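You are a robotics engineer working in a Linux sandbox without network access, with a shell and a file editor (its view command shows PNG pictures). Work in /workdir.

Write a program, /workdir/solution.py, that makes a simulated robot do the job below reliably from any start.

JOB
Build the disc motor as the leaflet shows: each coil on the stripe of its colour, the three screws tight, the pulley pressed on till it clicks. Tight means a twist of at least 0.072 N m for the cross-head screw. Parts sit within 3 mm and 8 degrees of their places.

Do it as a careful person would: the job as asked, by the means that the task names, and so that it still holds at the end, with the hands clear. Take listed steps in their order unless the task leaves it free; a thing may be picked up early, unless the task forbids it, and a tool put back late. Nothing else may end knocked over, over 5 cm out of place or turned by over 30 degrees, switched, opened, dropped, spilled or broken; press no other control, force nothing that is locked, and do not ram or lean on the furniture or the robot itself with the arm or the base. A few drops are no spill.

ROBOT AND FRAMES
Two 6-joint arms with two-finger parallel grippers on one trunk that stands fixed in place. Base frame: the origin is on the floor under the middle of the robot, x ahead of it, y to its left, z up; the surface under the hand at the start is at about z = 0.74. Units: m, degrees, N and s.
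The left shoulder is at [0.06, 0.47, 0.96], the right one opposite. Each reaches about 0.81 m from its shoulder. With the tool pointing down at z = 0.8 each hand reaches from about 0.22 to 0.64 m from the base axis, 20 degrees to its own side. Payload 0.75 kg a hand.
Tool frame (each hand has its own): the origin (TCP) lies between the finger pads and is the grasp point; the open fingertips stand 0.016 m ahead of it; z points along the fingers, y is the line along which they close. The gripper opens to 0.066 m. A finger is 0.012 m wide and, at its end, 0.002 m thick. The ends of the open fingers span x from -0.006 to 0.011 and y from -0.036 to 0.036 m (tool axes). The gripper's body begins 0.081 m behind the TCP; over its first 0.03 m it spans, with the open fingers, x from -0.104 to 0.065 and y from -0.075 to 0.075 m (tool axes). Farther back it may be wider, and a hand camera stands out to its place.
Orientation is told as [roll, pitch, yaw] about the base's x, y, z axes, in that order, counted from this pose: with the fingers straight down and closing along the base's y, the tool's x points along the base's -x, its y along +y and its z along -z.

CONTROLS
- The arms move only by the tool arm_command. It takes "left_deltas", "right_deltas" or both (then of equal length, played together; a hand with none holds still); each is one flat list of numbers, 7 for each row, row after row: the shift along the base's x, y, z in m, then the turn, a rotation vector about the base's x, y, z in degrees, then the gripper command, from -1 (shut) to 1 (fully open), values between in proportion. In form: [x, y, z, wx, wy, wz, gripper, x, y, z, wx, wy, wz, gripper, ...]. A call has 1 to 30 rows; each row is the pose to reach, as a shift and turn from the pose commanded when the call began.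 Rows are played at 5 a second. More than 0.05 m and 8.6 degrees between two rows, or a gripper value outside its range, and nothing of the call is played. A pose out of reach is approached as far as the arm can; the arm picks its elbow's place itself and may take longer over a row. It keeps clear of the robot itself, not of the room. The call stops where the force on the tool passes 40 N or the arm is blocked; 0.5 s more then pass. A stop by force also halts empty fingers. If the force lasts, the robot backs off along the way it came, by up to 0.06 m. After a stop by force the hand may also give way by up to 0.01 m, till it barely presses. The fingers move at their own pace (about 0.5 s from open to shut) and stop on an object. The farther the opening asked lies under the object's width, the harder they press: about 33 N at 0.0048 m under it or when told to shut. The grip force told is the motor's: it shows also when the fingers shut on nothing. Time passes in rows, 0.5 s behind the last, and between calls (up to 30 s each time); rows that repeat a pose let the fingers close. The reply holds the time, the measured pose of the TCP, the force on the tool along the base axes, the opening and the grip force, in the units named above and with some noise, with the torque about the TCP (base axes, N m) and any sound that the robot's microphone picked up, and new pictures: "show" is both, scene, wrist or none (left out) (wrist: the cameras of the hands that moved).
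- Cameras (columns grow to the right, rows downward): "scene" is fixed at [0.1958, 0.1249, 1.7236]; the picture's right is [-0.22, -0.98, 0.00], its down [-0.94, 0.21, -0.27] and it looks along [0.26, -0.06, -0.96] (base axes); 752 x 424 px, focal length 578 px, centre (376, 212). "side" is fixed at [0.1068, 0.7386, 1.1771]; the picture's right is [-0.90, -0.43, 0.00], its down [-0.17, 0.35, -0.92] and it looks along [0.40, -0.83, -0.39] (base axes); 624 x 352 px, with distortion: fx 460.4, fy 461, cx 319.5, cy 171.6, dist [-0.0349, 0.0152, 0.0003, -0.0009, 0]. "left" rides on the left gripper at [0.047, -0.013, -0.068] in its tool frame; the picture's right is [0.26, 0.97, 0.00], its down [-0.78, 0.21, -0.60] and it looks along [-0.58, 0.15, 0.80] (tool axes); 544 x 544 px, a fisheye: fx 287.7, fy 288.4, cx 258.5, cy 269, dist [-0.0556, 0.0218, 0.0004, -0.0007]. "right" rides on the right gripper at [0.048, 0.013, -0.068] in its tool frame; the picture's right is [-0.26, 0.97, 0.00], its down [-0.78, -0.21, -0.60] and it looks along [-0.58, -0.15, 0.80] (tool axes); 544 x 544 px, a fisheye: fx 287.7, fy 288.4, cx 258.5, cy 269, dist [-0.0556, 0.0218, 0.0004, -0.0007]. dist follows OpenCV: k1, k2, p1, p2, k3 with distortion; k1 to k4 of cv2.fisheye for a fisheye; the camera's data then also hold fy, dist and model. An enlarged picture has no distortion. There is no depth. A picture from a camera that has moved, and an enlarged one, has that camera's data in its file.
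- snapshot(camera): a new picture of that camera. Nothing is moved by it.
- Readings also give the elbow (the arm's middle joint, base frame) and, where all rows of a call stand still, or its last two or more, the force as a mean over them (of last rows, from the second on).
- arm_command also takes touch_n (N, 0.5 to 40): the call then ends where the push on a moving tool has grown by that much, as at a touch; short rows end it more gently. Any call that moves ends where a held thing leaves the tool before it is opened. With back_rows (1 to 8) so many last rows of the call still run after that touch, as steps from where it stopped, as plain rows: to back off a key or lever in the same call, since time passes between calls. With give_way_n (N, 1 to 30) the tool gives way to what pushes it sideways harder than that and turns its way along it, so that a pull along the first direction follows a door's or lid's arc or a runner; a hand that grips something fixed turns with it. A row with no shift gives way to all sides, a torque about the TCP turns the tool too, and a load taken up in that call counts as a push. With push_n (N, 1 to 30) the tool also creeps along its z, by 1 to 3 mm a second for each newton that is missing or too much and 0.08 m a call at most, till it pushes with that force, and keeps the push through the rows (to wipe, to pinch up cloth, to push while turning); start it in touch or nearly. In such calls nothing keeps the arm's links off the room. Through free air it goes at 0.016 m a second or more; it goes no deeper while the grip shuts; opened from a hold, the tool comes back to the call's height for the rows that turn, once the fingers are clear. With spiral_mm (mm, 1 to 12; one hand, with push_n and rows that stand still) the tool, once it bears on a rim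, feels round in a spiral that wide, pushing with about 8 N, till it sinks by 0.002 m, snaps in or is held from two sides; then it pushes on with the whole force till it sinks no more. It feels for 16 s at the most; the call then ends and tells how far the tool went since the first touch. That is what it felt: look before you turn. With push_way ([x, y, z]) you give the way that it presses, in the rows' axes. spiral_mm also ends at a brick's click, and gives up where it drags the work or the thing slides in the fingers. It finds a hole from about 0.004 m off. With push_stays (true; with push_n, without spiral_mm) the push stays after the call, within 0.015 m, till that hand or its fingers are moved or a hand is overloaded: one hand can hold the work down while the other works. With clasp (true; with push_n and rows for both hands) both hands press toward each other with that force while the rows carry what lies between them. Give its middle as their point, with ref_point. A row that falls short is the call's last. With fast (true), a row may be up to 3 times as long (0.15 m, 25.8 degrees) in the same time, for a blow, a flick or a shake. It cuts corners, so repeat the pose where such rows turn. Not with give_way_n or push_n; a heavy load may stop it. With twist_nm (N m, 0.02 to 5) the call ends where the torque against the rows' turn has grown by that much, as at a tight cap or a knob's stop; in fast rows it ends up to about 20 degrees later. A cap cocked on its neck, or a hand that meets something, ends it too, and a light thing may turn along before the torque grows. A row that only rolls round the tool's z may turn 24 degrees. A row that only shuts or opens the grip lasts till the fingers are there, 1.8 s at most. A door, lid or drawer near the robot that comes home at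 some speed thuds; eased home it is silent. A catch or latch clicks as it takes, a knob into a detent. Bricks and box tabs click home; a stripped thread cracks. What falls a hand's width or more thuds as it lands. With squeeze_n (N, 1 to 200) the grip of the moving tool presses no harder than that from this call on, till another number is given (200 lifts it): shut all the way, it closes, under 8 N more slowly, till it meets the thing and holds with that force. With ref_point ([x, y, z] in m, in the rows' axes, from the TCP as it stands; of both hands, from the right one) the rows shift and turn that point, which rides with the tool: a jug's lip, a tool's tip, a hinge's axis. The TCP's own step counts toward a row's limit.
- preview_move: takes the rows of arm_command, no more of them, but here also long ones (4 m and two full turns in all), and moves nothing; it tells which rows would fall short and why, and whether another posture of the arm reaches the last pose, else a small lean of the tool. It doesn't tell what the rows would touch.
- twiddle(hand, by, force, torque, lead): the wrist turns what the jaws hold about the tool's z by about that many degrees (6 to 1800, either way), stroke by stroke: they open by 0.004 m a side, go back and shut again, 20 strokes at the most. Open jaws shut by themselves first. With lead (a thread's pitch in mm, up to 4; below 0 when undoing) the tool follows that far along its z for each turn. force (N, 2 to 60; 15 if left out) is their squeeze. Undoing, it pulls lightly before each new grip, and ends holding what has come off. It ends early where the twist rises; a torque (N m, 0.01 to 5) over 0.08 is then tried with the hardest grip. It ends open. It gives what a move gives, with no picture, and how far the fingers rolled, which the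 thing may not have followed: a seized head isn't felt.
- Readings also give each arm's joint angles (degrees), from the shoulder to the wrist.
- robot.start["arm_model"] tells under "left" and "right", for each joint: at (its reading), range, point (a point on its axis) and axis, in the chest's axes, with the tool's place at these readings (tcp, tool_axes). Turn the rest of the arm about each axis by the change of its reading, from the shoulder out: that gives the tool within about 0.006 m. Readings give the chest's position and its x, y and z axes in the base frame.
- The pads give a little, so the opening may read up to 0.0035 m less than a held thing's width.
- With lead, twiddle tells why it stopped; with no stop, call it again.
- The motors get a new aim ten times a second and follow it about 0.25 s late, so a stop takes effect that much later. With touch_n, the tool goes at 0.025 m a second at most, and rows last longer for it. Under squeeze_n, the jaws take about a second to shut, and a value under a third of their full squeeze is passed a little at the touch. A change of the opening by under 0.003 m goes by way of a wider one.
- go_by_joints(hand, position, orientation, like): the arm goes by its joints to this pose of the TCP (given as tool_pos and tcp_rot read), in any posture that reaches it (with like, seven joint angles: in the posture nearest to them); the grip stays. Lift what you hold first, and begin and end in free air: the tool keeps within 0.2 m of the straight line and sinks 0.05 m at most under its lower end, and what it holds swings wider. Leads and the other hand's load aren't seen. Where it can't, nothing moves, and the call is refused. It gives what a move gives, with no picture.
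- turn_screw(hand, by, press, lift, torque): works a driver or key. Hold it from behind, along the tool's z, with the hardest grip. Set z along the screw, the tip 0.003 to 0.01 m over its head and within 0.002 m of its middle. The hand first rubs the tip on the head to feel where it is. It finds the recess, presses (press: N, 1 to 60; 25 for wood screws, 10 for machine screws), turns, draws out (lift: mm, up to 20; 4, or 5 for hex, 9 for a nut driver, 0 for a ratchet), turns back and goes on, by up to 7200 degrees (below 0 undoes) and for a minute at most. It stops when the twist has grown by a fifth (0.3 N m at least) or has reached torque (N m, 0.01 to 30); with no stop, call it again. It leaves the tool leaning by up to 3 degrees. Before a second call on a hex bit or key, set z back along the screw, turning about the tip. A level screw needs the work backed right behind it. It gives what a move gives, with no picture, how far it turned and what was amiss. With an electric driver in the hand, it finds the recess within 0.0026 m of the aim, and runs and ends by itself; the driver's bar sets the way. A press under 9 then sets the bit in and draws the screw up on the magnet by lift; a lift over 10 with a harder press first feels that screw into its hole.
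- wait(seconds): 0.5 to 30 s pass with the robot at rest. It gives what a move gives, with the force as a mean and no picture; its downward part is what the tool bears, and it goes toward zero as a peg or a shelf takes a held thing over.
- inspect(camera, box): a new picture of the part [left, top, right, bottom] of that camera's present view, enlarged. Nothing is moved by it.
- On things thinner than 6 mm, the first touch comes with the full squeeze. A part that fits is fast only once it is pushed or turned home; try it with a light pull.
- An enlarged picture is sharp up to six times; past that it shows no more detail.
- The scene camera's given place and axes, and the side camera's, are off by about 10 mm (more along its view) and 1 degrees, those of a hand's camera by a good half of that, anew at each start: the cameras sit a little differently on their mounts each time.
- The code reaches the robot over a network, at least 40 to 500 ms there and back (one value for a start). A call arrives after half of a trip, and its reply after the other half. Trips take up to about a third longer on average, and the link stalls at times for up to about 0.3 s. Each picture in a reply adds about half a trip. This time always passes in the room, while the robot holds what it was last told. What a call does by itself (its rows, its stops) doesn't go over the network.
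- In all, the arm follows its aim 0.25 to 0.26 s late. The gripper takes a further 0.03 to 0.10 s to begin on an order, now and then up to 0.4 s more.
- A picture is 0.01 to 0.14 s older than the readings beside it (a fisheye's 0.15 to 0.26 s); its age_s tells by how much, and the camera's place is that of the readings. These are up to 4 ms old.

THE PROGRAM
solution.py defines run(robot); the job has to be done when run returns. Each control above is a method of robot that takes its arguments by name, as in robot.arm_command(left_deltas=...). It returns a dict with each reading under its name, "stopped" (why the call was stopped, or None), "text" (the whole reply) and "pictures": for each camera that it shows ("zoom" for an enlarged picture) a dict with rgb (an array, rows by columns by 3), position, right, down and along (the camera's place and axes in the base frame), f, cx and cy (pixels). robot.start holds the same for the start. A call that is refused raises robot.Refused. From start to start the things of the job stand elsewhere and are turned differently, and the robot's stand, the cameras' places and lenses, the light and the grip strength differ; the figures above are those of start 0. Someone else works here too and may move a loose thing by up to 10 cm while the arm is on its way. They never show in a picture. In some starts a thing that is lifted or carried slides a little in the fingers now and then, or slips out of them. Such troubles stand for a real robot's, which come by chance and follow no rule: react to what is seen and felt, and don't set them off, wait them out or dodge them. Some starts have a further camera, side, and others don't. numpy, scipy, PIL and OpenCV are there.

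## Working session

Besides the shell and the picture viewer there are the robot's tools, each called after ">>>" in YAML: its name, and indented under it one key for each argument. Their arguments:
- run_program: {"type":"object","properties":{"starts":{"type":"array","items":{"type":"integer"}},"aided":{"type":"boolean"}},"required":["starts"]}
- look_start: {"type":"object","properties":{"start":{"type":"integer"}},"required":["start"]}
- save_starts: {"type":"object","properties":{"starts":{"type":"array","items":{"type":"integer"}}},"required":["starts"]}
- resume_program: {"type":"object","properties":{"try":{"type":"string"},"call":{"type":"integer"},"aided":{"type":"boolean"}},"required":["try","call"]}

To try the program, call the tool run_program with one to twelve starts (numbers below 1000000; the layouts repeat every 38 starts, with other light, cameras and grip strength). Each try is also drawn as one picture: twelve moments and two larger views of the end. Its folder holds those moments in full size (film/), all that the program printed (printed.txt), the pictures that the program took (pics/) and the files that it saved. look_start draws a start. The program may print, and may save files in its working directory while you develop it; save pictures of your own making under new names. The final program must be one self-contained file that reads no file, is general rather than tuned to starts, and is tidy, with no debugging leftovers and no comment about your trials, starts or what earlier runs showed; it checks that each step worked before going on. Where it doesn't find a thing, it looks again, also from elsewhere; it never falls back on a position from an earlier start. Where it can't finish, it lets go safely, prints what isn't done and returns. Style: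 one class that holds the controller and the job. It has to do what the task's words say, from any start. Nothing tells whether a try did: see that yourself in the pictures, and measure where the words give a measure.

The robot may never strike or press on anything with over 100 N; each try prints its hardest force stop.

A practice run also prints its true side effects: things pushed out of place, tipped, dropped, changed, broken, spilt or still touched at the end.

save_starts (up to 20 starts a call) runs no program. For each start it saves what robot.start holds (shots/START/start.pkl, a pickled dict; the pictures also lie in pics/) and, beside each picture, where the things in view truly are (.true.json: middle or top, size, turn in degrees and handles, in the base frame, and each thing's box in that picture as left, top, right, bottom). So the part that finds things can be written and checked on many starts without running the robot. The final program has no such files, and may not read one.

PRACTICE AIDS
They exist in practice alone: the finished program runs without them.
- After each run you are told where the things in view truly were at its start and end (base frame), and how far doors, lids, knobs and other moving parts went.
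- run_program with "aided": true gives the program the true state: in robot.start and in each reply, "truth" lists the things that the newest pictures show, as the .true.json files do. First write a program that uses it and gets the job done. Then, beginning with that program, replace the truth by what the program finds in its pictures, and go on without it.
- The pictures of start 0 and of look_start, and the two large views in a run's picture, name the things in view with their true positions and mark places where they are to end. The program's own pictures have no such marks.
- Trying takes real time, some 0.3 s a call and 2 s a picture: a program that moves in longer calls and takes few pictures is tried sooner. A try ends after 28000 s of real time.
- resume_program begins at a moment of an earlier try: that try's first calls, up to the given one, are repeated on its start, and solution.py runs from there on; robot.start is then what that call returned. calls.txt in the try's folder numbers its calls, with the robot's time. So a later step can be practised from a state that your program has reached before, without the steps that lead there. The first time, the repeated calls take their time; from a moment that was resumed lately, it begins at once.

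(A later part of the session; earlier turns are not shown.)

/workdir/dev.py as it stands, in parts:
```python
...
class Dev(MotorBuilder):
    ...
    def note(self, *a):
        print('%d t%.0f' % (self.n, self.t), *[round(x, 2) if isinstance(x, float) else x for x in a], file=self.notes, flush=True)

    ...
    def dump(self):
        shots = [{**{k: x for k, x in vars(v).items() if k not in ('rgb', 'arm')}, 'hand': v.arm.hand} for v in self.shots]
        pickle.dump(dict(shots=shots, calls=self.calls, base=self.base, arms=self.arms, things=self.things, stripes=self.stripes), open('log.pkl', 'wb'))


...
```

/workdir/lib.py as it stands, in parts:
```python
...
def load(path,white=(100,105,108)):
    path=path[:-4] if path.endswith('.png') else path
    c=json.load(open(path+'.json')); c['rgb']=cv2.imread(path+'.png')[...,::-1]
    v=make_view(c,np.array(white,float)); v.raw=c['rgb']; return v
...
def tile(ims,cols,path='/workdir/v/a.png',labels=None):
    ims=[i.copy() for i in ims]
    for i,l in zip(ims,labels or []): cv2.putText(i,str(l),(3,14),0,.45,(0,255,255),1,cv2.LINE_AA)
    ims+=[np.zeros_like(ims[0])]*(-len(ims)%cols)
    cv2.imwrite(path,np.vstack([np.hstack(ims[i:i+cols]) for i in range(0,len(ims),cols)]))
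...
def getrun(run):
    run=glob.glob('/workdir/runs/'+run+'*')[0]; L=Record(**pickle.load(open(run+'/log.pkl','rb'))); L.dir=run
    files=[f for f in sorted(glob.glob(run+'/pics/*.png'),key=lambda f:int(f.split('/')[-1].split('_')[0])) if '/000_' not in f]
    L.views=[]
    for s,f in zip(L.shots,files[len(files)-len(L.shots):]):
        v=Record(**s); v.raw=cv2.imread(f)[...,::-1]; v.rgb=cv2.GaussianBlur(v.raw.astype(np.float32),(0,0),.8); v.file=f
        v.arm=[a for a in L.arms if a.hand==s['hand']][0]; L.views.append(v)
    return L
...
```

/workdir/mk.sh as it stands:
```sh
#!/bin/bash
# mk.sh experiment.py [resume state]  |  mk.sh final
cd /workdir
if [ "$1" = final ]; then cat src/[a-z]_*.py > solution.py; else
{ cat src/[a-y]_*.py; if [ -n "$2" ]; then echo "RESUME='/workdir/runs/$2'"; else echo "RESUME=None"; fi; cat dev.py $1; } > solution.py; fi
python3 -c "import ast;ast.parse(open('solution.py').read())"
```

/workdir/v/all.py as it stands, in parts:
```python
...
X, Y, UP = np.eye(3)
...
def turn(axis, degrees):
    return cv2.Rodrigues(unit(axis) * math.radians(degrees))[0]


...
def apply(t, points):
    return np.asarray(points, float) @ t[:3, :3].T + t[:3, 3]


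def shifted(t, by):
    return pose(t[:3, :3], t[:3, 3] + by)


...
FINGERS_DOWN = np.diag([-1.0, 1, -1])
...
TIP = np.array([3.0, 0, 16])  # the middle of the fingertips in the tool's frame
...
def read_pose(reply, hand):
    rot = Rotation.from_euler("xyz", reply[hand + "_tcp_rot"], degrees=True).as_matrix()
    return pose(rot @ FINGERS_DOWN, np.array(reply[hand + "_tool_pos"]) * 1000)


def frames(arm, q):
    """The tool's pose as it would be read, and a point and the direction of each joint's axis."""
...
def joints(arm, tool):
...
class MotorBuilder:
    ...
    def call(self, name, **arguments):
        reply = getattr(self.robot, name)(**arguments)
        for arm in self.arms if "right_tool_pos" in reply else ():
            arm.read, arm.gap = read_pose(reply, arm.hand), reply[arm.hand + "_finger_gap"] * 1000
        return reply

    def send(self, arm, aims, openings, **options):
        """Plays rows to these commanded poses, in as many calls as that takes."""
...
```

View /workdir/v/a.png

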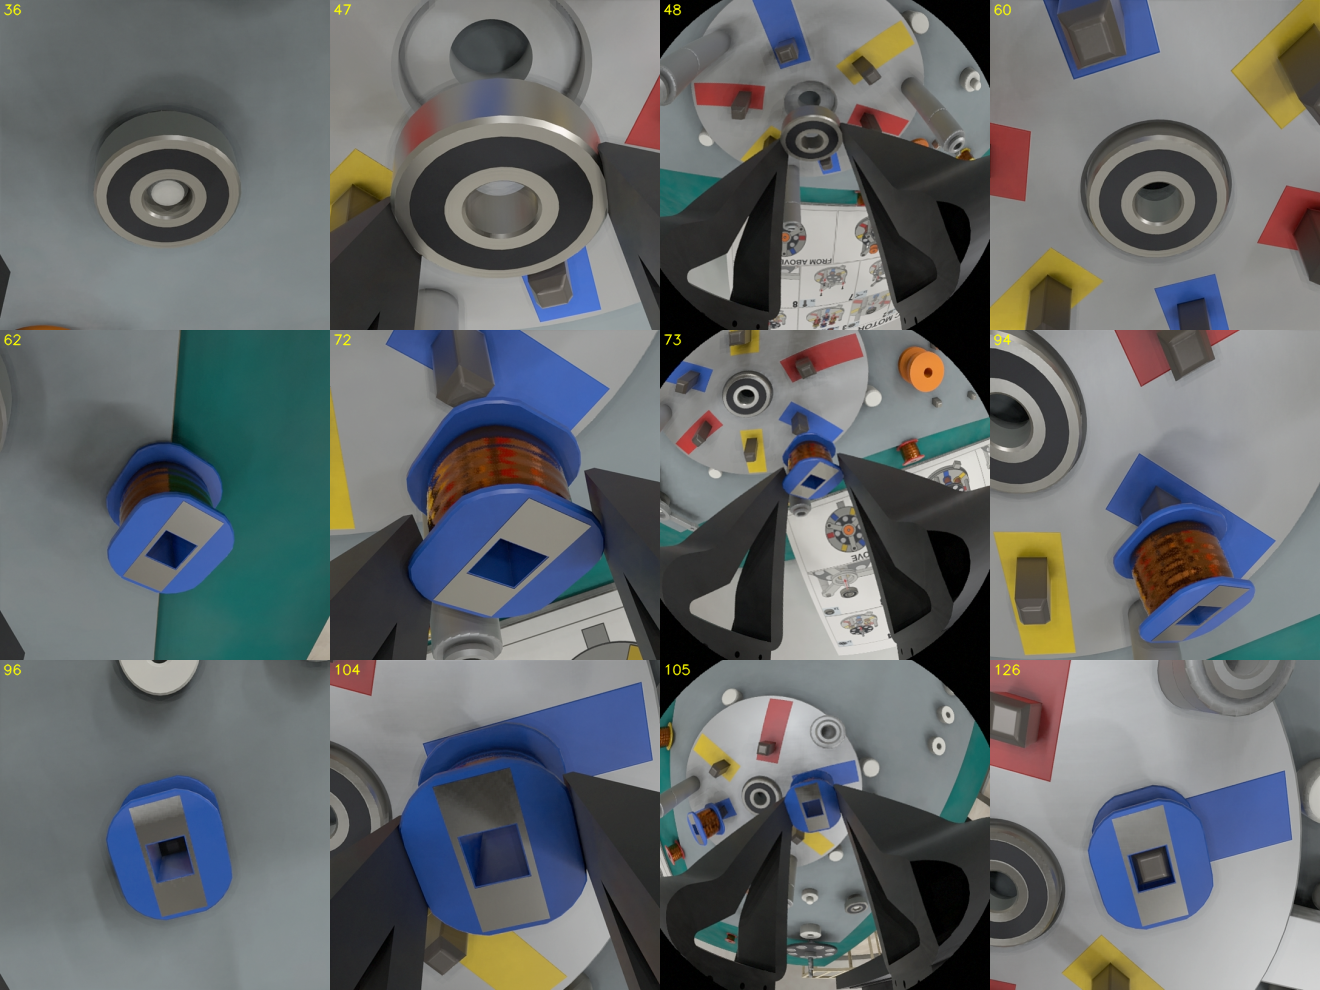

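```bash
cd /workdir && cat > /tmp/t.py <<'E'
exec(open('/workdir/lib.py').read())
L=getrun('012_start0'); arm=L.arms[0]; pq=None
C=L.calls
for (n,name,k,r,aims),nxt in zip(C,C[1:]):
    if name!='arm_command' or 'right_deltas' not in k: continue
    q=np.degrees(joints(arm,read_pose(r,'right'))); a=np.degrees(joints(arm,nxt[4][0]))
    if pq is not None and (n<57 or 72<n<83 or 104<n<124): print(n,'rows',len(k['right_deltas'])//7,'da',(a-pa)[:5],'dq',(q-pq)[:5],'e',(a-q)[:5])
    pq,pa=q,a
E
python3 /tmp/t.py
```

```text
37 rows 4 da [-0.53  3.08 -3.06 -0.68 -1.01] dq [-0.55  3.2  -2.55 -0.5  -1.15] e [ 0.14  0.9  -1.81 -1.24  0.62]
38 rows 1 da [ 0.32  0.51 -0.59  0.06 -0.12] dq [ 0.01  0.71 -0.96  0.01  0.15] e [ 0.45  0.7  -1.44 -1.18  0.35]
39 rows 1 da [ 0.06 -1.78  0.72  0.    0.05] dq [ 0.2  -0.    0.1  -0.31 -0.13] e [ 0.31 -1.08 -0.82 -0.88  0.52]
40 rows 1 da [-0.27 -0.15  0.13 -0.09 -0.04] dq [ 0.02 -0.05  0.19  0.06 -0.04] e [ 0.01 -1.18 -0.89 -1.02  0.53]
41 rows 1 da [-0.05 -0.12 -0.71  0.02 -0.01] dq [ 0.03 -0.11  0.13 -0.04 -0.01] e [-0.07 -1.19 -1.72 -0.96  0.52]
42 rows 1 da [-0.06 -0.04 -0.1  -0.01 -0.  ] dq [-0.15 -0.05 -0.35  0.12  0.38] e [ 0.03 -1.17 -1.46 -1.09  0.14]
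43 rows 2 da [0. 0. 0. 0. 0.] dq [-0.02 -0.05 -0.12 -0.18 -0.09] e [ 0.05 -1.11 -1.34 -0.92  0.23]
44 rows 8 da [0. 0. 0. 0. 0.] dq [-0.05 -0.18  0.19  0.23 -0.28] e [ 0.1  -0.93 -1.53 -1.15  0.51]
45 rows 5 da [-0.08 -2.84 -0.82  0.45  3.36] dq [-0.19 -2.21 -1.2   0.26  3.48] e [ 0.21 -1.56 -1.15 -0.95  0.38]
46 rows 12 da [-11.55  -8.08  21.99  -1.26 -11.64] dq [-11.45 -10.39  21.53  -1.53 -11.56] e [ 0.11  0.75 -0.69 -0.68  0.31]
49 rows 4 da [ 0.56  1.76 -0.91 -0.74 -0.66] dq [ 0.28  1.59 -0.15 -0.36 -1.05] e [ 0.39  0.92 -1.45 -1.06  0.7 ]
50 rows 1 da [-0.37  0.06  0.97  0.07 -0.13] dq [ 0.01  0.23  0.23 -0.03  0.07] e [ 0.01  0.75 -0.71 -0.96  0.5 ]
51 rows 1 da [-0.06 -1.71 -0.76 -0.01  0.02] dq [-0.11 -0.06  0.14  0.15 -0.32] e [ 0.07 -0.9  -1.6  -1.12  0.85]
52 rows 1 da [-0.03  2.03 -0.12  0.05 -0.1 ] dq [-0.01  0.05 -0.06 -0.07 -0.09] e [ 0.04  1.07 -1.67 -1.01  0.84]
53 rows 1 da [ 0.01  0.39 -0.16 -0.07 -0.09] dq [-0.    0.27  0.11 -0.03 -0.17] e [ 0.05  1.19 -1.93 -1.05  0.92]
54 rows 1 da [ 0.    0.24 -0.04 -0.03 -0.17] dq [-0.01  0.31 -0.1   0.03 -0.12] e [ 0.07  1.11 -1.87 -1.11  0.87]
55 rows 1 da [-0.01  0.39 -0.15  0.03 -0.12] dq [ 0.04  0.1  -0.09 -0.15  0.03] e [ 0.02  1.41 -1.93 -0.93  0.72]
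56 rows 1 da [ 0.04  0.44 -0.26 -0.15  0.03] dq [-0.03 -0.04  0.11 -0.03 -0.17] e [ 0.09  1.89 -2.3  -1.05  0.92]
74 rows 4 da [-0.23  1.6  -0.65  1.05 -1.02] dq [ 0.01  1.33  0.37  0.37 -1.47] e [-0.09  1.19 -2.35  0.45  1.54]
75 rows 1 da [-0.1  -2.34  2.32 -0.22 -1.54] dq [-0.04 -0.21  0.49  0.19 -0.45] e [-0.14 -0.94 -0.53  0.03  0.45]
76 rows 1 da [-0.18 -0.37  0.52  0.06 -0.13] dq [-0.06 -0.39  0.77  0.01 -0.24] e [-0.25 -0.92 -0.77  0.08  0.56]
77 rows 1 da [-0.13 -0.14  0.09  0.   -0.07] dq [-0.22  0.04  0.    0.04  0.15] e [-0.15 -1.1  -0.68  0.05  0.34]
78 rows 1 da [ 0.31 -0.06 -0.84  0.01  0.04] dq [-0.04 -0.06  0.07 -0.12 -0.32] e [ 0.19 -1.1  -1.59  0.17  0.7 ]
79 rows 1 da [ 0.07 -0.19  0.88 -0.03 -0.09] dq [ 0.05 -0.41  0.75 -0.12 -0.51] e [ 0.22 -0.88 -1.45  0.26  1.11]
80 rows 1 da [ 0.04 -0.09 -0.63 -0.04 -0.15] dq [ 0.11 -0.04 -0.19  0.1   0.16] e [ 0.15 -0.93 -1.89  0.12  0.8 ]
81 rows 1 da [-0.33  2.19 -0.37  0.03  0.05] dq [-0.12  0.3  -0.37  0.15 -0.14] e [-0.06  0.97 -1.89  0.01  0.99]
82 rows 1 da [-0.05  0.34 -0.12  0.15 -0.14] dq [-0.03  0.15 -0.13  0.11  0.02] e [-0.09  1.16 -1.87  0.04  0.83]
106 rows 3 da [-0.4  -1.9   1.33  0.86 -2.03] dq [-0.36 -0.13  0.78  0.46 -1.48] e [ 0.2  -1.9   2.05 -0.87 -3.1 ]
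107 rows 1 da [ 0.32  2.48 -2.27 -0.01  1.68] dq [ 0.06  1.   -1.31  0.21  0.88] e [ 0.46 -0.42  1.09 -1.09 -2.3 ]
108 rows 1 da [-0.37  0.16  0.47  0.06  0.26] dq [ 0.01  0.16 -0.1   0.11  0.55] e [ 0.09 -0.42  1.66 -1.14 -2.58]
109 rows 1 da [-0.11  0.2  -1.15  0.03  0.17] dq [-0.07  0.62 -1.37  0.01  0.74] e [ 0.05 -0.84  1.89 -1.11 -3.16]
110 rows 1 da [-0.05 -1.64  0.65  0.    0.22] dq [-0.18  0.05  0.28  0.09 -0.04] e [ 0.18 -2.53  2.26 -1.2  -2.89]
111 rows 1 da [ 0.32 -0.11  0.01  0.03 -0.01] dq [ 0.   -0.21  0.31 -0.   -0.1 ] e [ 0.49 -2.43  1.95 -1.17 -2.81]
112 rows 1 da [ 0.05 -0.   -0.82 -0.   -0.03] dq [-0.01 -0.2  -0.01 -0.03 -0.2 ] e [ 0.55 -2.23  1.14 -1.14 -2.64]
113 rows 1 da [ 0.05  2.18 -0.18 -0.01 -0.06] dq [-0.01  0.2  -0.2   0.06 -0.14] e [ 0.61 -0.26  1.16 -1.21 -2.56]
114 rows 1 da [-0.02  0.36 -0.11  0.06 -0.14] dq [ 0.01  0.19  0.09 -0.   -0.28] e [ 0.57 -0.09  0.97 -1.15 -2.42]
115 rows 1 da [-0.    0.3   0.03 -0.   -0.28] dq [ 0.11  0.48 -0.1  -0.04 -0.16] e [ 0.46 -0.27  1.1  -1.11 -2.54]
116 rows 1 da [-0.26  0.37 -0.1  -0.04 -0.16] dq [-0.03  0.52 -0.24  0.1   0.01] e [ 0.22 -0.43  1.24 -1.25 -2.7 ]
117 rows 1 da [-0.04  0.45 -0.27  0.1   0.01] dq [ 0.02  0.25 -0.14 -0.07  0.02] e [ 0.16 -0.23  1.11 -1.08 -2.71]
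118 rows 1 da [ 0.03  0.46 -0.28 -0.07  0.02] dq [-0.01  0.31 -0.07  0.02 -0.16] e [ 0.2  -0.08  0.9  -1.17 -2.54]
119 rows 1 da [-0.01  0.37 -0.12  0.02 -0.16] dq [-0.01  0.19  0.02 -0.   -0.21] e [ 0.19  0.1   0.77 -1.15 -2.49]
120 rows 1 da [-0.   -0.06  0.17 -0.   -0.21] dq [ 0.    0.04  0.01 -0.   -0.06] e [ 0.19 -0.    0.93 -1.15 -2.64]
121 rows 1 da [-0.    0.42 -0.21 -0.   -0.06] dq [ 0.02  0.15  0.   -0.   -0.15] e [ 0.17  0.26  0.72 -1.15 -2.54]
122 rows 1 da [-0.    0.37 -0.12 -0.   -0.15] dq [-0.    0.59 -1.01 -0.02  0.96] e [ 0.17  0.04  1.61 -1.13 -3.65]
123 rows 3 da [0. 0. 0. 0. 0.] dq [-0.08  0.8  -0.32  0.01 -0.39] e [ 0.25 -0.76  1.93 -1.14 -3.26]
```

```bash
cd /workdir && cat > /tmp/t.py <<'E'
exec(open('/workdir/lib.py').read())
L=getrun('012_start0'); arm=L.arms[0]
R=[];P=[]
for (n,name,k,r,aims) in L.calls:
    if 'right_tool_pos' not in r: continue
    q=np.degrees(joints(arm,read_pose(r,'right'))); j=np.array(r['right_joint angles']); R.append(np.r_[q,j[:7]]); P.append(r['right_tool_pos'])
    if 41<n<50 or 100<n<106: print(n,name,q,j,r['right_tool_pos'],r['right_tcp_rot'], r['left_joint angles'],r['left_tcp_rot'])
print(L.calls[3][3]['text'])
print(pickle.load(open('shots/0/start.pkl','rb'))['arm_model']['right'])
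E
python3 /tmp/t.py
```

```text
42 arm_command [ 56.61 -20.5   39.36  -3.27  54.9   17.05] [56.6 58.3  0.  50.6 -3.3 54.9 17. ] [0.4126, 0.0477, 0.7785] [1.8, -16.4, 40.8] [-1.8, -3.5, 0.0, 108.1, 1.8, 76.1, 1.5] [-1.7, 0.6, 3.8]
43 arm_command [ 56.59 -20.55  39.24  -3.44  54.81  17.01] [56.6 58.2  0.  50.5 -3.5 54.8 17. ] [0.4138, 0.0482, 0.7799] [1.7, -16.7, 40.9] [-1.8, -3.5, 0.0, 108.1, 1.8, 76.1, 1.5] [-1.7, 0.6, 3.8]
44 arm_command [ 56.53 -20.73  39.43  -3.22  54.53  17.02] [56.5 58.1  0.  50.5 -3.2 54.7 16.9] [0.414, 0.0487, 0.781] [2.0, -16.9, 40.7] [-1.9, -3.6, 0.0, 108.1, 1.8, 76.1, 1.5] [-1.7, 0.6, 3.8]
45 arm_command [ 56.34 -22.94  38.23  -2.96  58.01  16.45] [56.3 55.8  0.  49.5 -2.9 58.  16.4] [0.4157, 0.0482, 0.8089] [2.0, -16.8, 40.8] [-1.9, -3.6, 0.0, 108.1, 1.8, 76.1, 1.5] [-1.7, 0.6, 3.8]
46 arm_command [ 44.9  -33.33  59.76  -4.49  46.45  19.51] [44.9 45.4  0.  71.  -4.4 46.4 19.4] [0.4812, -0.0665, 0.8039] [1.9, -17.4, 27.7] [-1.9, -3.6, 0.0, 108.1, 1.8, 76.1, 1.5] [-1.7, 0.6, 3.8]
49 arm_command [ 45.18 -31.74  59.61  -4.85  45.39  19.84] [45.2 47.   0.  70.8 -4.8 45.5 19.7] [0.4796, -0.065, 0.7897] [1.6, -17.1, 28.0] [-1.9, -3.6, 0.0, 108.1, 1.8, 76.1, 1.5] [-1.7, 0.6, 3.8]
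101 arm_command [ 35.41 -45.99  89.61   4.5   49.59  30.94] [ 35.4  32.8   0.  100.8   4.5  49.6  30.9] [0.3945, -0.2177, 0.7738] [1.1, 4.5, 1.5] [-1.9, -3.7, 0.0, 108.1, 1.8, 76.1, 1.4] [-1.7, 0.5, 3.8]
102 arm_command [ 35.44 -49.5   88.61   4.55  53.94  31.22] [35.4 29.3  0.  99.8  4.6 54.  31.1] [0.3958, -0.2155, 0.8042] [1.4, 4.5, 1.5] [-1.9, -3.7, 0.0, 108.1, 1.8, 76.1, 1.4] [-1.7, 0.5, 3.8]
103 arm_command [ 46.81 -29.76  48.83  -4.21  72.52 -70.36] [ 46.8  48.9   0.   60.2  -4.2  72.4 -70.4] [0.4424, -0.0833, 0.8145] [0.2, 4.3, 118.5] [-1.9, -3.8, 0.0, 108.1, 1.8, 76.1, 1.4] [-1.7, 0.5, 3.8]
time_s: 72.4
left_tool_pos: [0.3893, 0.4746, 0.9877]
left_tcp_rot: [-1.7, 0.7, 3.8]
left_wrist_force: [2.6, -1.1, -1.2]
left_wrist_torque: [-0.01, -0.07, 0.04]
left_finger_gap: 0.0661
left_finger_force: 0.1
left_joint angles: [-1.8, -3.5, 0.0, 108.1, 1.8, 76.1, 1.5]
left_elbow: [0.1032, 0.4679, 1.2659]
right_tool_pos: [0.4132, 0.0476, 0.7766]
right_tcp_rot: [1.9, -16.4, 40.9]
right_wrist_force: [-1.0, -0.6, 2.4]
right_wrist_torque: [-0.26, 0.12, -0.01]
right_finger_gap: 0.044
right_finger_force: 0.0
right_joint angles: [56.5, 58.5, 0.0, 50.5, -3.1, 54.8, 16.7]
right_elbow: [0.217, -0.2323, 1.0658]
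right joints allow a turn about the tool's z of: [150.0, -190.0]
chest position: [0.0001, -0.0001, 0.96]
chest axes: [[1.0, 0.0, 0.0], [0.0, 1.0, 0.0], [0.0, 0.0, 1.0]]
{'at': [53.51, 23.48, 0.0, 68.94, 0.04, 88.51, 53.13], 'range': [[-175.0, 175.0], [-104.0, 70.0], [0.0, 0.0], [2.0, 178.0], [-175.0, 175.0], [-105.0, 126.0], [-175.0, 175.0]], 'point': [[0.06, -0.47, -0.048], [0.06, -0.47, 0.0], [0.06, -0.47, 0.0], [0.1636, -0.33, 0.2514], [0.2824, -0.1693, 0.243], [0.3418, -0.089, 0.2388], [0.3407, -0.0904, 0.134]], 'axis': [[0.0, 0.0, 1.0], [-0.8039, 0.5947, 0.0], [0.0, 0.0, 0.0], [-0.8039, 0.5947, 0.0], [0.5942, 0.8032, -0.0422], [-0.8039, 0.5947, 0.0008], [-0.0103, -0.0126, -0.9999]], 'slides': [False, False, False, False, False, False, False], 'tcp': [0.3398, -0.0916, 0.039], 'tool_axes': [[-0.9999, -0.0057, 0.0096], [-0.0058, 0.9999, -0.0126], [-0.0095, -0.0126, -0.9999]]}
```

```bash
cd /workdir && cat > x3.py <<'E'
def gbj(d, arm, tool):
    r=d.call('go_by_joints',hand=arm.hand,position=(tool[:3,3]/1000).tolist(),orientation=Rotation.from_matrix(tool[:3,:3]@FINGERS_DOWN.T).as_euler('xyz',degrees=True).tolist())
    arm.aim=tool
def experiment(d):
    arm=d.arms[0]; q0=np.radians([35,-34,55,0,54,20]); gbj(d,arm,frames(arm,q0)[0]); out=[]
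    def rec(tag,q): out.append((tag,d.t,np.degrees(q-q0),np.degrees(joints(arm,arm.read)-q0),np.array(d.reply['right_joint angles'])[[0,1,3,4,5,6]],arm.read[:3,3]))
    def go(tag,qs,op=66):
        d.send(arm,[frames(arm,q)[0] for q in qs],[op]*len(qs)); rec(tag,qs[-1])
    rec('gbj',q0)
    for i in range(5): d.call('wait',seconds=.5); rec('wait',q0)
    for i in range(6): go('row',[q0])
    for i in range(3): go('rows',[q0]*6)
    for op in (40,20,50): go('grip',[q0]*3,op)
    for j,amp,st in ((0,.6,.1),(1,2.0,.25),(2,.9,.1),(4,1.2,.2),(3,1.2,.2)):
        n=round(amp/st); mid=(0,-1.0,-.3,0,0)[j]
        for k in list(range(0,n))+list(range(n,-n,-1))+list(range(-n,1)):
            go('j%d'%j,[q0+np.radians(np.eye(6)[j]*(k*st+mid))],50)
    pickle.dump(out,open('hyst.pkl','wb'))
E
./mk.sh x3.py
```

```text
(no output)
```

>>> run_program:
  starts: [0,5]

```text
start 0: the program ran to its end; ended at 134 s after 163 calls; force stops 0; side effects: none; picture: runs/013_start0/film.png
truly, at the start (base frame, m): red coil middle [0.55, 0.313, 0.749], turned 163.0 degrees; yellow coil middle [0.492, 0.144, 0.758], turned -88.0 degrees; blue coil middle [0.392, -0.222, 0.758], turned -176.0 degrees; red coil middle [0.6, 0.035, 0.755], turned -7.0 degrees; yellow coil middle [0.599, -0.107, 0.755], turned 131.0 degrees; blue coil middle [0.311, 0.073, 0.758], turned 60.0 degrees; ball bearing middle [0.415, 0.045, 0.761], turned -90.0 degrees; ball bearing middle [0.355, 0.045, 0.761], turned -90.0 degrees; black magnet rotor middle [0.376, 0.202, 0.791], turned 127.0 degrees; brass spacer sleeve middle [0.506, 0.229, 0.749], turned -176.0 degrees; three-armed end plate middle [0.521, -0.26, 0.768], turned -90.0 degrees; cross-head screw middle [0.416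, -0.325, 0.759], turned 27.0 degrees; cross-head screw middle [0.32, -0.211, 0.759], turned 21.0 degrees; cross-head screw middle [0.292, -0.244, 0.75], turned 2.0 degrees; orange pulley middle [0.507, 0.046, 0.757], turned -35.0 degrees; motor kit board middle [0.45, -0.07, 0.766], turned -90.0 degrees
truly, at the end (base frame, m): red coil middle [0.55, 0.313, 0.749], turned 163.0 degrees; yellow coil middle [0.492, 0.144, 0.758], turned -88.0 degrees; blue coil middle [0.392, -0.222, 0.758], turned -176.0 degrees; red coil middle [0.6, 0.035, 0.755], turned -7.0 degrees; yellow coil middle [0.599, -0.107, 0.755], turned 131.0 degrees; blue coil middle [0.311, 0.073, 0.758], turned 60.0 degrees; ball bearing middle [0.415, 0.045, 0.761], turned -90.0 degrees; ball bearing middle [0.355, 0.045, 0.761], turned -90.0 degrees; black magnet rotor middle [0.376, 0.202, 0.791], turned 127.0 degrees; brass spacer sleeve middle [0.506, 0.229, 0.749], turned -176.0 degrees; three-armed end plate middle [0.521, -0.26, 0.768], turned -90.0 degrees; cross-head screw middle [0.416, -0.325, 0.759], turned 27.0 degrees; cross-head screw middle [0.32, -0.211, 0.759], turned 21.0 degrees; cross-head screw middle [0.292, -0.244, 0.75], turned 2.0 degrees; orange pulley middle [0.507, 0.046, 0.757], turned -35.0 degrees; motor base middle [0.471, -0.07, 0.78], turned -90.0 degrees
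real 144 cpu 0

start 5: the program ran to its end; ended at 149 s after 163 calls; force stops 0; side effects: none; picture: runs/013_start5/film.png
truly, at the start (base frame, m): red coil middle [0.558, 0.163, 0.758], turned -104.0 degrees; yellow coil middle [0.652, -0.135, 0.754], turned -104.0 degrees; blue coil middle [0.44, -0.236, 0.758], turned 81.0 degrees; red coil middle [0.648, 0.168, 0.755], turned 74.0 degrees; yellow coil middle [0.649, -0.078, 0.755], turned -57.0 degrees; blue coil middle [0.39, 0.084, 0.758], turned 138.0 degrees; ball bearing middle [0.465, -0.005, 0.761], turned -90.0 degrees; ball bearing middle [0.405, -0.005, 0.761], turned -90.0 degrees; black magnet rotor middle [0.437, 0.186, 0.782], turned -105.0 degrees; brass spacer sleeve middle [0.536, 0.046, 0.755], turned 97.0 degrees; three-armed end plate middle [0.571, -0.31, 0.768], turned -90.0 degrees; cross-head screw middle [0.462, -0.272, 0.759], turned 157.0 degrees; cross-head screw middle [0.341, -0.296, 0.75], turned -14.0 degrees; cross-head screw middle [0.468, -0.305, 0.759], turned -147.0 degrees; orange pulley middle [0.351, -0.072, 0.754], turned -175.0 degrees; stubby screwdriver middle [0.415, -0.359, 0.797], turned -84.0 degrees
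truly, at the end (base frame, m): red coil middle [0.558, 0.163, 0.758], turned -104.0 degrees; yellow coil middle [0.652, -0.135, 0.754], turned -104.0 degrees; blue coil middle [0.44, -0.236, 0.758], turned 81.0 degrees; red coil middle [0.648, 0.168, 0.755], turned 74.0 degrees; yellow coil middle [0.649, -0.078, 0.755], turned -57.0 degrees; blue coil middle [0.39, 0.084, 0.758], turned 138.0 degrees; ball bearing middle [0.465, -0.005, 0.761], turned -90.0 degrees; ball bearing middle [0.405, -0.005, 0.761], turned -90.0 degrees; black magnet rotor middle [0.437, 0.186, 0.782], turned -105.0 degrees; brass spacer sleeve middle [0.536, 0.046, 0.755], turned 97.0 degrees; three-armed end plate middle [0.571, -0.31, 0.768], turned -90.0 degrees; cross-head screw middle [0.462, -0.272, 0.759], turned 157.0 degrees; cross-head screw middle [0.341, -0.296, 0.75], turned -14.0 degrees; cross-head screw middle [0.468, -0.305, 0.759], turned -147.0 degrees; orange pulley middle [0.351, -0.072, 0.754], turned -175.0 degrees; motor base middle [0.521, -0.12, 0.78], turned -90.0 degrees
real 158 cpu 0
```

```bash
cd /workdir && cat >> lib.py <<'E'
def plot(series,size=(330,260),title=''):
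    im=np.full((size[1],size[0],3),255,'u1'); A=np.concatenate([np.c_[x,y] for x,y in series]); lo,hi=A.min(0),A.max(0); hi=np.maximum(hi,lo+1e-6)
    f=lambda p:((p-lo)/(hi-lo)*(size[0]-50,-(size[1]-45))+(40,size[1]-20))
    for (x,y),c in zip(series,[(200,0,0),(0,0,200),(0,140,0),(0,140,200),(140,0,140),(0,0,0)]*9):
        P=f(np.c_[x,y]).astype(np.int32); cv2.polylines(im,[P],False,c,1,cv2.LINE_AA); [cv2.circle(im,tuple(map(int,p)),2,c,-1) for p in P]
    for t,p in (('%.2f'%lo[0],(35,size[1]-4)),('%.2f'%hi[0],(size[0]-45,size[1]-4)),('%.2f'%lo[1],(0,size[1]-20)),('%.2f'%hi[1],(0,30)),(title,(60,14))): cv2.putText(im,t,p,0,.4,(0,0,0),1,cv2.LINE_AA)
    return im
E
cat > /tmp/t.py <<'E'
exec(open('/workdir/lib.py').read())
ims=[]
for s in (0,5):
    O=pickle.load(open(f'runs/013_start{s}/hyst.pkl','rb'))
    if s==0:
      for o in O[:18]: print(o[0],o[1],o[3],o[4],o[5])
    for j in (0,1,2,4,3):
        S=[o for o in O if o[0]=='j%d'%j]
        ims.append(plot([([o[2][j] for o in S],[o[3][j] for o in S])],title=f'start {s} joint {j}'))
    for j in (0,1,2,4,3):
        ims.append(plot([(np.arange(len(O)),[o[3][j] for o in O])],title=f'start {s} joint {j} all'))
tile(ims,5)
E
python3 /tmp/t.py
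```

```text
gbj 1.5 [-0.15  0.42  0.77 -0.09  0.6   0.39] [34.8 45.2 66.9  0.  54.7 20.3] [ 534.8 -139.9  821.3]
wait 2.6 [-0.16  0.43  0.75 -0.01  0.47  0.33] [34.8 45.3 66.9  0.  54.6 20.3] [ 535.1 -139.5  821.4]
wait 3.6 [-0.16  0.48  0.66 -0.01  0.52  0.33] [34.9 45.3 66.8  0.  54.6 20.3] [ 535.3 -139.4  821.4]
wait 4.7 [-0.11  0.46  0.67 -0.07  0.43  0.41] [34.9 45.3 66.8  0.  54.6 20.3] [ 535.3 -138.9  821.6]
wait 5.8 [-0.1   0.49  0.61 -0.07  0.46  0.41] [34.9 45.3 66.8  0.  54.5 20.3] [ 535.4 -138.8  821.6]
wait 6.8 [-0.1   0.52  0.56 -0.07  0.49  0.42] [34.9 45.3 66.7  0.  54.5 20.3] [ 535.5 -138.7  821.6]
row 7.6 [-0.1   0.55  0.5  -0.07  0.51  0.42] [34.9 45.3 66.7  0.  54.5 20.3] [ 535.6 -138.6  821.6]
row 8.4 [-0.09  0.56  0.48 -0.07  0.53  0.43] [34.9 45.4 66.7  0.  54.5 20.3] [ 535.6 -138.5  821.6]
row 9.2 [-0.09  0.58  0.45 -0.07  0.54  0.42] [34.9 45.4 66.7  0.  54.5 20.3] [ 535.7 -138.5  821.6]
row 9.9 [-0.09  0.59  0.42 -0.08  0.55  0.43] [34.9 45.4 66.7  0.  54.5 20.3] [ 535.7 -138.4  821.6]
row 10.7 [-0.1   0.59  0.49 -0.11  0.4   0.43] [34.9 45.4 66.7  0.  54.5 20.3] [ 536.  -138.5  821.4]
row 11.5 [-0.12  0.62  0.43 -0.02  0.43  0.06] [34.9 45.4 66.6  0.  54.4 20. ] [ 536.1 -138.4  821.4]
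rows 13.2 [-0.12  0.65  0.38 -0.02  0.44  0.07] [34.9 45.4 66.6  0.  54.4 20. ] [ 536.2 -138.3  821.3]
rows 15.0 [-0.11  0.63  0.46 -0.07  0.29  0.1 ] [34.9 45.5 66.6  0.  54.4 20. ] [ 536.3 -138.2  821.2]
rows 16.8 [-0.1   0.65  0.44 -0.07  0.29  0.11] [34.9 45.5 66.6  0.  54.4 20. ] [ 536.3 -138.1  821.1]
grip 18.1 [-0.09  0.69  0.39 -0.07  0.3   0.11] [34.9 45.5 66.6  0.  54.4 20. ] [ 536.4 -138.   821. ]
grip 19.5 [-0.06  0.76  0.27 -0.08  0.35  0.15] [34.9 45.5 66.6  0.  54.3 20. ] [ 536.5 -137.6  820.9]
grip 20.9 [-0.08  0.72  0.39 -0.    0.14  0.07] [34.9 45.5 66.6  0.  54.2 20. ] [ 536.6 -137.5  820.8]
```

View /workdir/v/a.png

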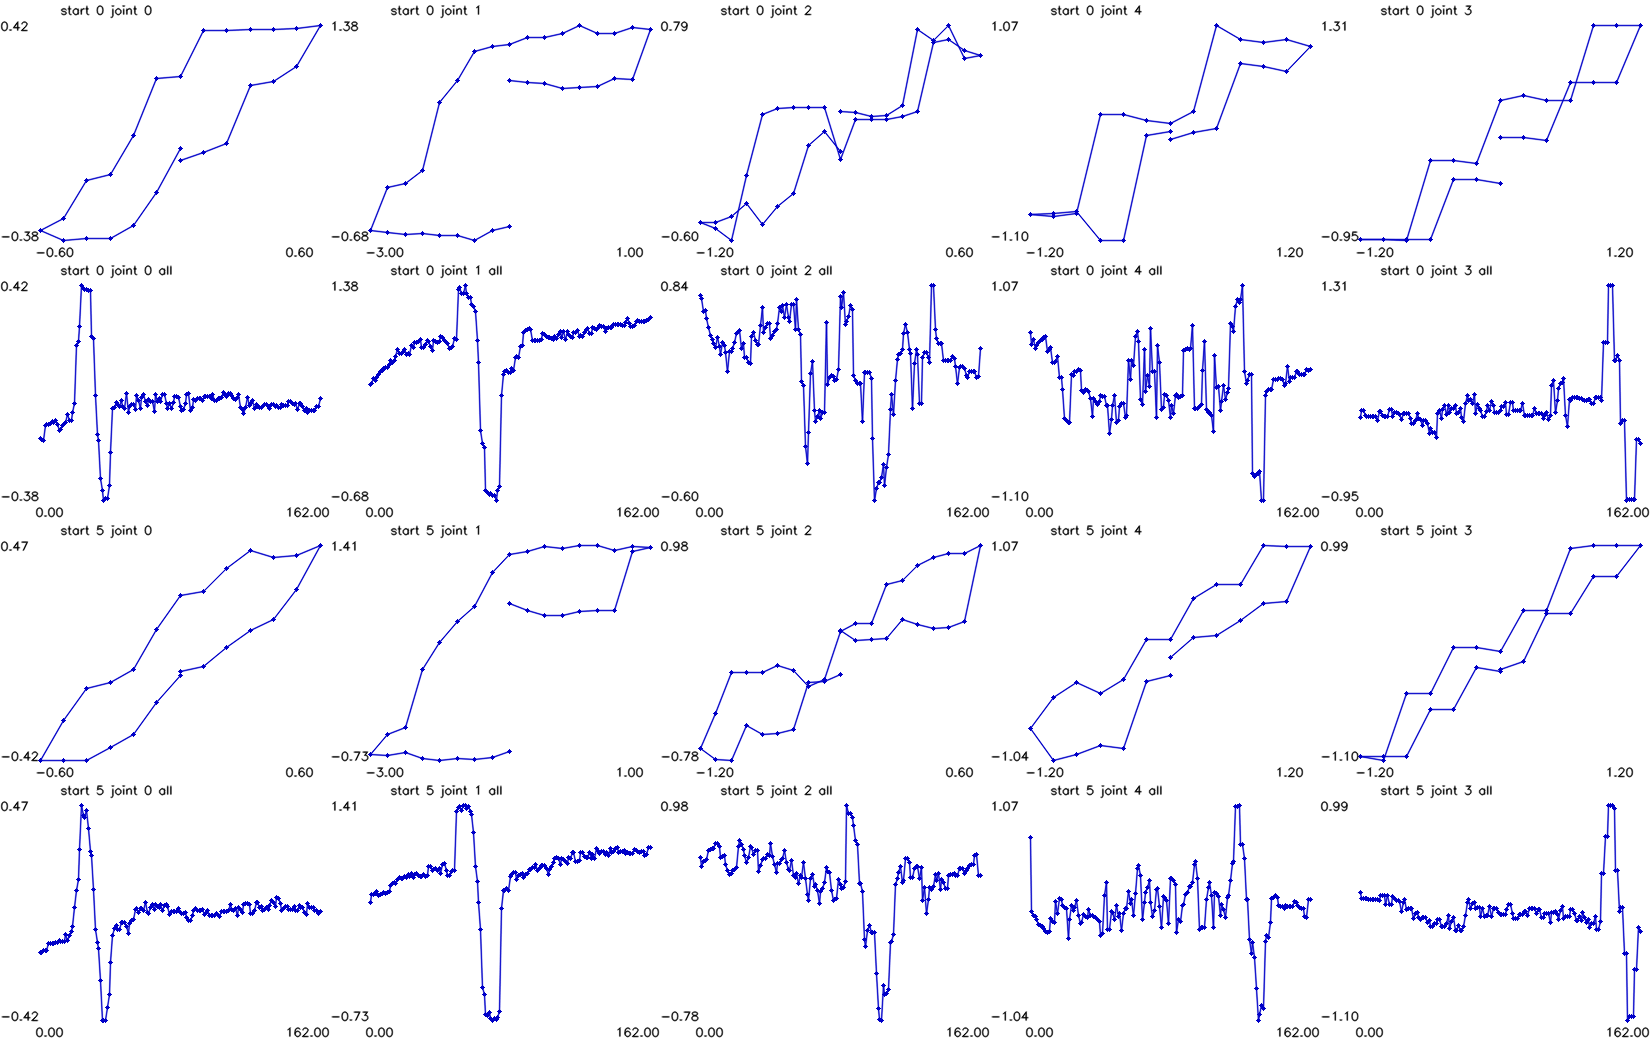

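```bash
cd /workdir && python3 - <<'E'
s=open('x3.py').read()
s=s[:s.index('def experiment')]+'''def experiment(d):
    arm=d.arms[0]; q0=np.radians([35,-34,55,0,54,20]); T0=frames(arm,q0)[0]; gbj(d,arm,T0); rng=np.random.default_rng(1)
    B=np.radians([1.0,-3.5,2.0,2.2,-2.2,2.2]); W=np.array([1,1,1,0,0,0]); D=np.radians([.5,2.0,1.1,1.3,1.3,1.3])
    V={'big1':[B*W,B*W,0*B], 'all1':[B,B,0*B], 'all2':[B,B,B*.4,0*B],'all4':[B,B,B*.7,B*.4,B*.15,0*B], 'allrev':[B*(1,1,-1,1,-1,1),B*(1,1,-1,1,-1,1),B*(1,1,-1,1,-1,1)*.4,0*B],
       'dith1':[D*(-1)**k*(1-k/8) for k in range(9)], 'dith2':[D*(-1)**(k//2)*(1-(k//2)/6) for k in range(13)],
       'dithbig':[D*W*(-1)**k*(1-k/8) for k in range(9)]}
    for name,rows in V.items():
        E=[];Q=[]
        for i in range(10):
            T=shifted(T0,rng.uniform(-3,3,3)); q=joints(arm,T)
            d.send(arm,[frames(arm,q+r)[0] for r in rows],[50]*len(rows))
            E.append((apply(arm.read,TIP)-apply(T,TIP))@turn(UP,35)); Q.append(np.degrees(joints(arm,arm.read)-q))
        d.note(name,'mean',np.mean(E[1:],0),'sd',np.std(E[1:],0),'q',np.mean(Q[1:],0),np.std(Q[1:],0))
'''
open('x3.py','w').write(s)
E
./mk.sh x3.py
```

```text
(no output)
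```

>>> run_program:
  starts: [0,5]

```text
start 0: the program ran to its end; ended at 164 s after 81 calls; force stops 0; side effects: none; picture: runs/014_start0/film.png
truly, at the start (base frame, m): red coil middle [0.55, 0.313, 0.749], turned 163.0 degrees; yellow coil middle [0.492, 0.144, 0.758], turned -88.0 degrees; blue coil middle [0.392, -0.222, 0.758], turned -176.0 degrees; red coil middle [0.6, 0.035, 0.755], turned -7.0 degrees; yellow coil middle [0.599, -0.107, 0.755], turned 131.0 degrees; blue coil middle [0.311, 0.073, 0.758], turned 60.0 degrees; ball bearing middle [0.415, 0.045, 0.761], turned -90.0 degrees; ball bearing middle [0.355, 0.045, 0.761], turned -90.0 degrees; black magnet rotor middle [0.376, 0.202, 0.791], turned 127.0 degrees; brass spacer sleeve middle [0.506, 0.229, 0.749], turned -176.0 degrees; three-armed end plate middle [0.521, -0.26, 0.768], turned -90.0 degrees; cross-head screw middle [0.416, -0.325, 0.759], turned 27.0 degrees; cross-head screw middle [0.32, -0.211, 0.759], turned 21.0 degrees; cross-head screw middle [0.292, -0.244, 0.75], turned 2.0 degrees; orange pulley middle [0.507, 0.046, 0.757], turned -35.0 degrees; motor kit board middle [0.45, -0.07, 0.766], turned -90.0 degrees
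truly, at the end (base frame, m): red coil middle [0.55, 0.313, 0.749], turned 163.0 degrees; yellow coil middle [0.492, 0.144, 0.758], turned -88.0 degrees; blue coil middle [0.392, -0.222, 0.758], turned -176.0 degrees; red coil middle [0.6, 0.035, 0.755], turned -7.0 degrees; yellow coil middle [0.599, -0.107, 0.755], turned 131.0 degrees; blue coil middle [0.311, 0.073, 0.758], turned 60.0 degrees; ball bearing middle [0.415, 0.045, 0.761], turned -90.0 degrees; ball bearing middle [0.355, 0.045, 0.761], turned -90.0 degrees; black magnet rotor middle [0.376, 0.202, 0.791], turned 127.0 degrees; brass spacer sleeve middle [0.506, 0.229, 0.749], turned -176.0 degrees; three-armed end plate middle [0.521, -0.26, 0.768], turned -90.0 degrees; cross-head screw middle [0.416, -0.325, 0.759], turned 27.0 degrees; cross-head screw middle [0.32, -0.211, 0.759], turned 21.0 degrees; cross-head screw middle [0.292, -0.244, 0.75], turned 2.0 degrees; orange pulley middle [0.507, 0.046, 0.757], turned -35.0 degrees; motor base middle [0.471, -0.07, 0.78], turned -90.0 degrees
real 152 cpu 0

start 5: the program ran to its end; ended at 173 s after 81 calls; force stops 0; side effects: none; picture: runs/014_start5/film.png
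truly, at the start (base frame, m): red coil middle [0.558, 0.163, 0.758], turned -104.0 degrees; yellow coil middle [0.652, -0.135, 0.754], turned -104.0 degrees; blue coil middle [0.44, -0.236, 0.758], turned 81.0 degrees; red coil middle [0.648, 0.168, 0.755], turned 74.0 degrees; yellow coil middle [0.649, -0.078, 0.755], turned -57.0 degrees; blue coil middle [0.39, 0.084, 0.758], turned 138.0 degrees; ball bearing middle [0.465, -0.005, 0.761], turned -90.0 degrees; ball bearing middle [0.405, -0.005, 0.761], turned -90.0 degrees; black magnet rotor middle [0.437, 0.186, 0.782], turned -105.0 degrees; brass spacer sleeve middle [0.536, 0.046, 0.755], turned 97.0 degrees; three-armed end plate middle [0.571, -0.31, 0.768], turned -90.0 degrees; cross-head screw middle [0.462, -0.272, 0.759], turned 157.0 degrees; cross-head screw middle [0.341, -0.296, 0.75], turned -14.0 degrees; cross-head screw middle [0.468, -0.305, 0.759], turned -147.0 degrees; orange pulley middle [0.351, -0.072, 0.754], turned -175.0 degrees; stubby screwdriver middle [0.415, -0.359, 0.797], turned -84.0 degrees
truly, at the end (base frame, m): red coil middle [0.558, 0.163, 0.758], turned -104.0 degrees; yellow coil middle [0.652, -0.135, 0.754], turned -104.0 degrees; blue coil middle [0.44, -0.236, 0.758], turned 81.0 degrees; red coil middle [0.648, 0.168, 0.755], turned 74.0 degrees; yellow coil middle [0.649, -0.078, 0.755], turned -57.0 degrees; blue coil middle [0.39, 0.084, 0.758], turned 138.0 degrees; ball bearing middle [0.465, -0.005, 0.761], turned -90.0 degrees; ball bearing middle [0.405, -0.005, 0.761], turned -90.0 degrees; black magnet rotor middle [0.437, 0.186, 0.782], turned -105.0 degrees; brass spacer sleeve middle [0.536, 0.046, 0.755], turned 97.0 degrees; three-armed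 end plate middle [0.571, -0.31, 0.768], turned -90.0 degrees; cross-head screw middle [0.462, -0.272, 0.759], turned 157.0 degrees; cross-head screw middle [0.341, -0.296, 0.75], turned -14.0 degrees; cross-head screw middle [0.468, -0.305, 0.759], turned -147.0 degrees; orange pulley middle [0.351, -0.072, 0.754], turned -175.0 degrees; motor base middle [0.521, -0.12, 0.78], turned -90.0 degrees
real 162 cpu 0
```

```bash
cd /workdir && cat runs/014_start*/notes.txt
```

```text
11 t13 big1 mean [-6.13  1.71 -8.42] sd [1.16 1.23 1.06] q [ 0.15  0.27  0.98  0.06 -0.02  0.1 ] [0.13 0.18 0.4  0.07 0.21 0.16]
21 t25 all1 mean [-4.14  0.14 -9.49] sd [1.59 0.71 1.01] q [-0.08  0.58  0.67  0.31 -0.3  -0.01] [0.06 0.38 0.68 0.07 0.35 0.13]
31 t39 all2 mean [-5.42  1.73 -8.64] sd [0.72 1.13 0.66] q [ 0.1   0.31  1.    0.22 -0.26  0.2 ] [0.14 0.12 0.19 0.17 0.19 0.25]
41 t57 all4 mean [-4.87  1.89 -8.05] sd [0.75 0.89 0.53] q [ 0.11  0.35  0.8   0.24 -0.15  0.01] [0.11 0.16 0.27 0.13 0.19 0.2 ]
51 t73 allrev mean [-2.5   1.22 -3.54] sd [1.1  1.28 0.86] q [0.07 0.26 0.1  0.16 0.35 0.09] [0.16 0.21 0.48 0.17 0.34 0.21]
61 t101 dith1 mean [ -5.41   0.55 -15.46] sd [1.27 0.92 2.43] q [ 0.06  1.3   0.39 -0.02 -0.07  0.1 ] [0.08 0.3  0.43 0.14 0.24 0.19]
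71 t136 dith2 mean [ -6.53  -0.13 -16.55] sd [1.36 1.41 2.48] q [-0.01  1.31  0.56  0.   -0.03 -0.  ] [0.14 0.27 0.37 0.1  0.2  0.16]
81 t164 dithbig mean [ -6.4    0.03 -14.58] sd [1.55 1.01 3.36] q [-0.03  1.13  0.52  0.11  0.12 -0.08] [0.09 0.22 0.32 0.07 0.27 0.08]
11 t14 big1 mean [-6.44  1.1  -8.61] sd [0.75 0.64 0.45] q [ 0.12  0.28  1.   -0.05  0.03  0.11] [0.07 0.12 0.23 0.1  0.15 0.13]
21 t27 all1 mean [-5.78  1.   -8.69] sd [0.43 0.31 0.6 ] q [ 0.02  0.17  1.28  0.27 -0.5   0.16] [0.06 0.13 0.22 0.1  0.22 0.13]
31 t42 all2 mean [-5.41  1.27 -8.42] sd [0.22 0.32 0.29] q [ 0.07  0.3   0.97  0.17 -0.21  0.25] [0.06 0.11 0.26 0.15 0.31 0.19]
41 t61 all4 mean [-5.01  1.91 -8.42] sd [0.14 0.46 0.34] q [ 0.16  0.35  0.87  0.09 -0.22  0.18] [0.03 0.09 0.17 0.14 0.23 0.11]
51 t78 allrev mean [-2.34  1.38 -4.16] sd [0.25 0.27 0.43] q [0.1  0.35 0.05 0.12 0.31 0.23] [0.04 0.09 0.19 0.18 0.2  0.16]
61 t106 dith1 mean [ -6.19   0.15 -14.54] sd [0.78 0.56 1.36] q [ 0.02  1.09  0.6  -0.03 -0.02  0.01] [0.04 0.12 0.17 0.09 0.14 0.15]
71 t143 dith2 mean [ -6.22   0.05 -16.73] sd [0.52 0.67 0.87] q [ 0.04  1.38  0.46 -0.12 -0.03  0.03] [0.06 0.09 0.1  0.12 0.07 0.17]
81 t172 dithbig mean [ -5.88   0.24 -14.87] sd [0.5  0.43 0.94] q [ 0.06  1.15  0.56 -0.12 -0.1   0.12] [0.06 0.09 0.08 0.08 0.13 0.11]
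```

```bash
cd /workdir && cat > /tmp/t.py <<'E'
exec(open('/workdir/lib.py').read())
ims=[]
for s in (0,5):
    O=pickle.load(open(f'runs/013_start{s}/hyst.pkl','rb'))
    P=np.array([o[5] for o in O]); P=(P-P[0])@turn(UP,35); t=np.array([o[1] for o in O]); tag=np.array([o[0] for o in O]); J=np.array([o[4] for o in O]); J-=J[0]
    k=tag=='j1'; ims.append(plot([(P[k,2],P[k,0]-.25*P[k,2]),(P[k,2],P[k,1])],(500,300),'radial-.25z, tang vs z in j1'))
    ims.append(plot([(t,P[:,0]-.25*P[:,2]),(t,P[:,1])],(500,300),'radial, tang vs t'))
    ims.append(plot([(t,J[:,2]),(t,J[:,4]-1),(t,J[:,1]+1)],(500,300),'elbow wrist shoulder read'))
tile(ims,3)
E
python3 /tmp/t.py
```

```text
(no output)
```

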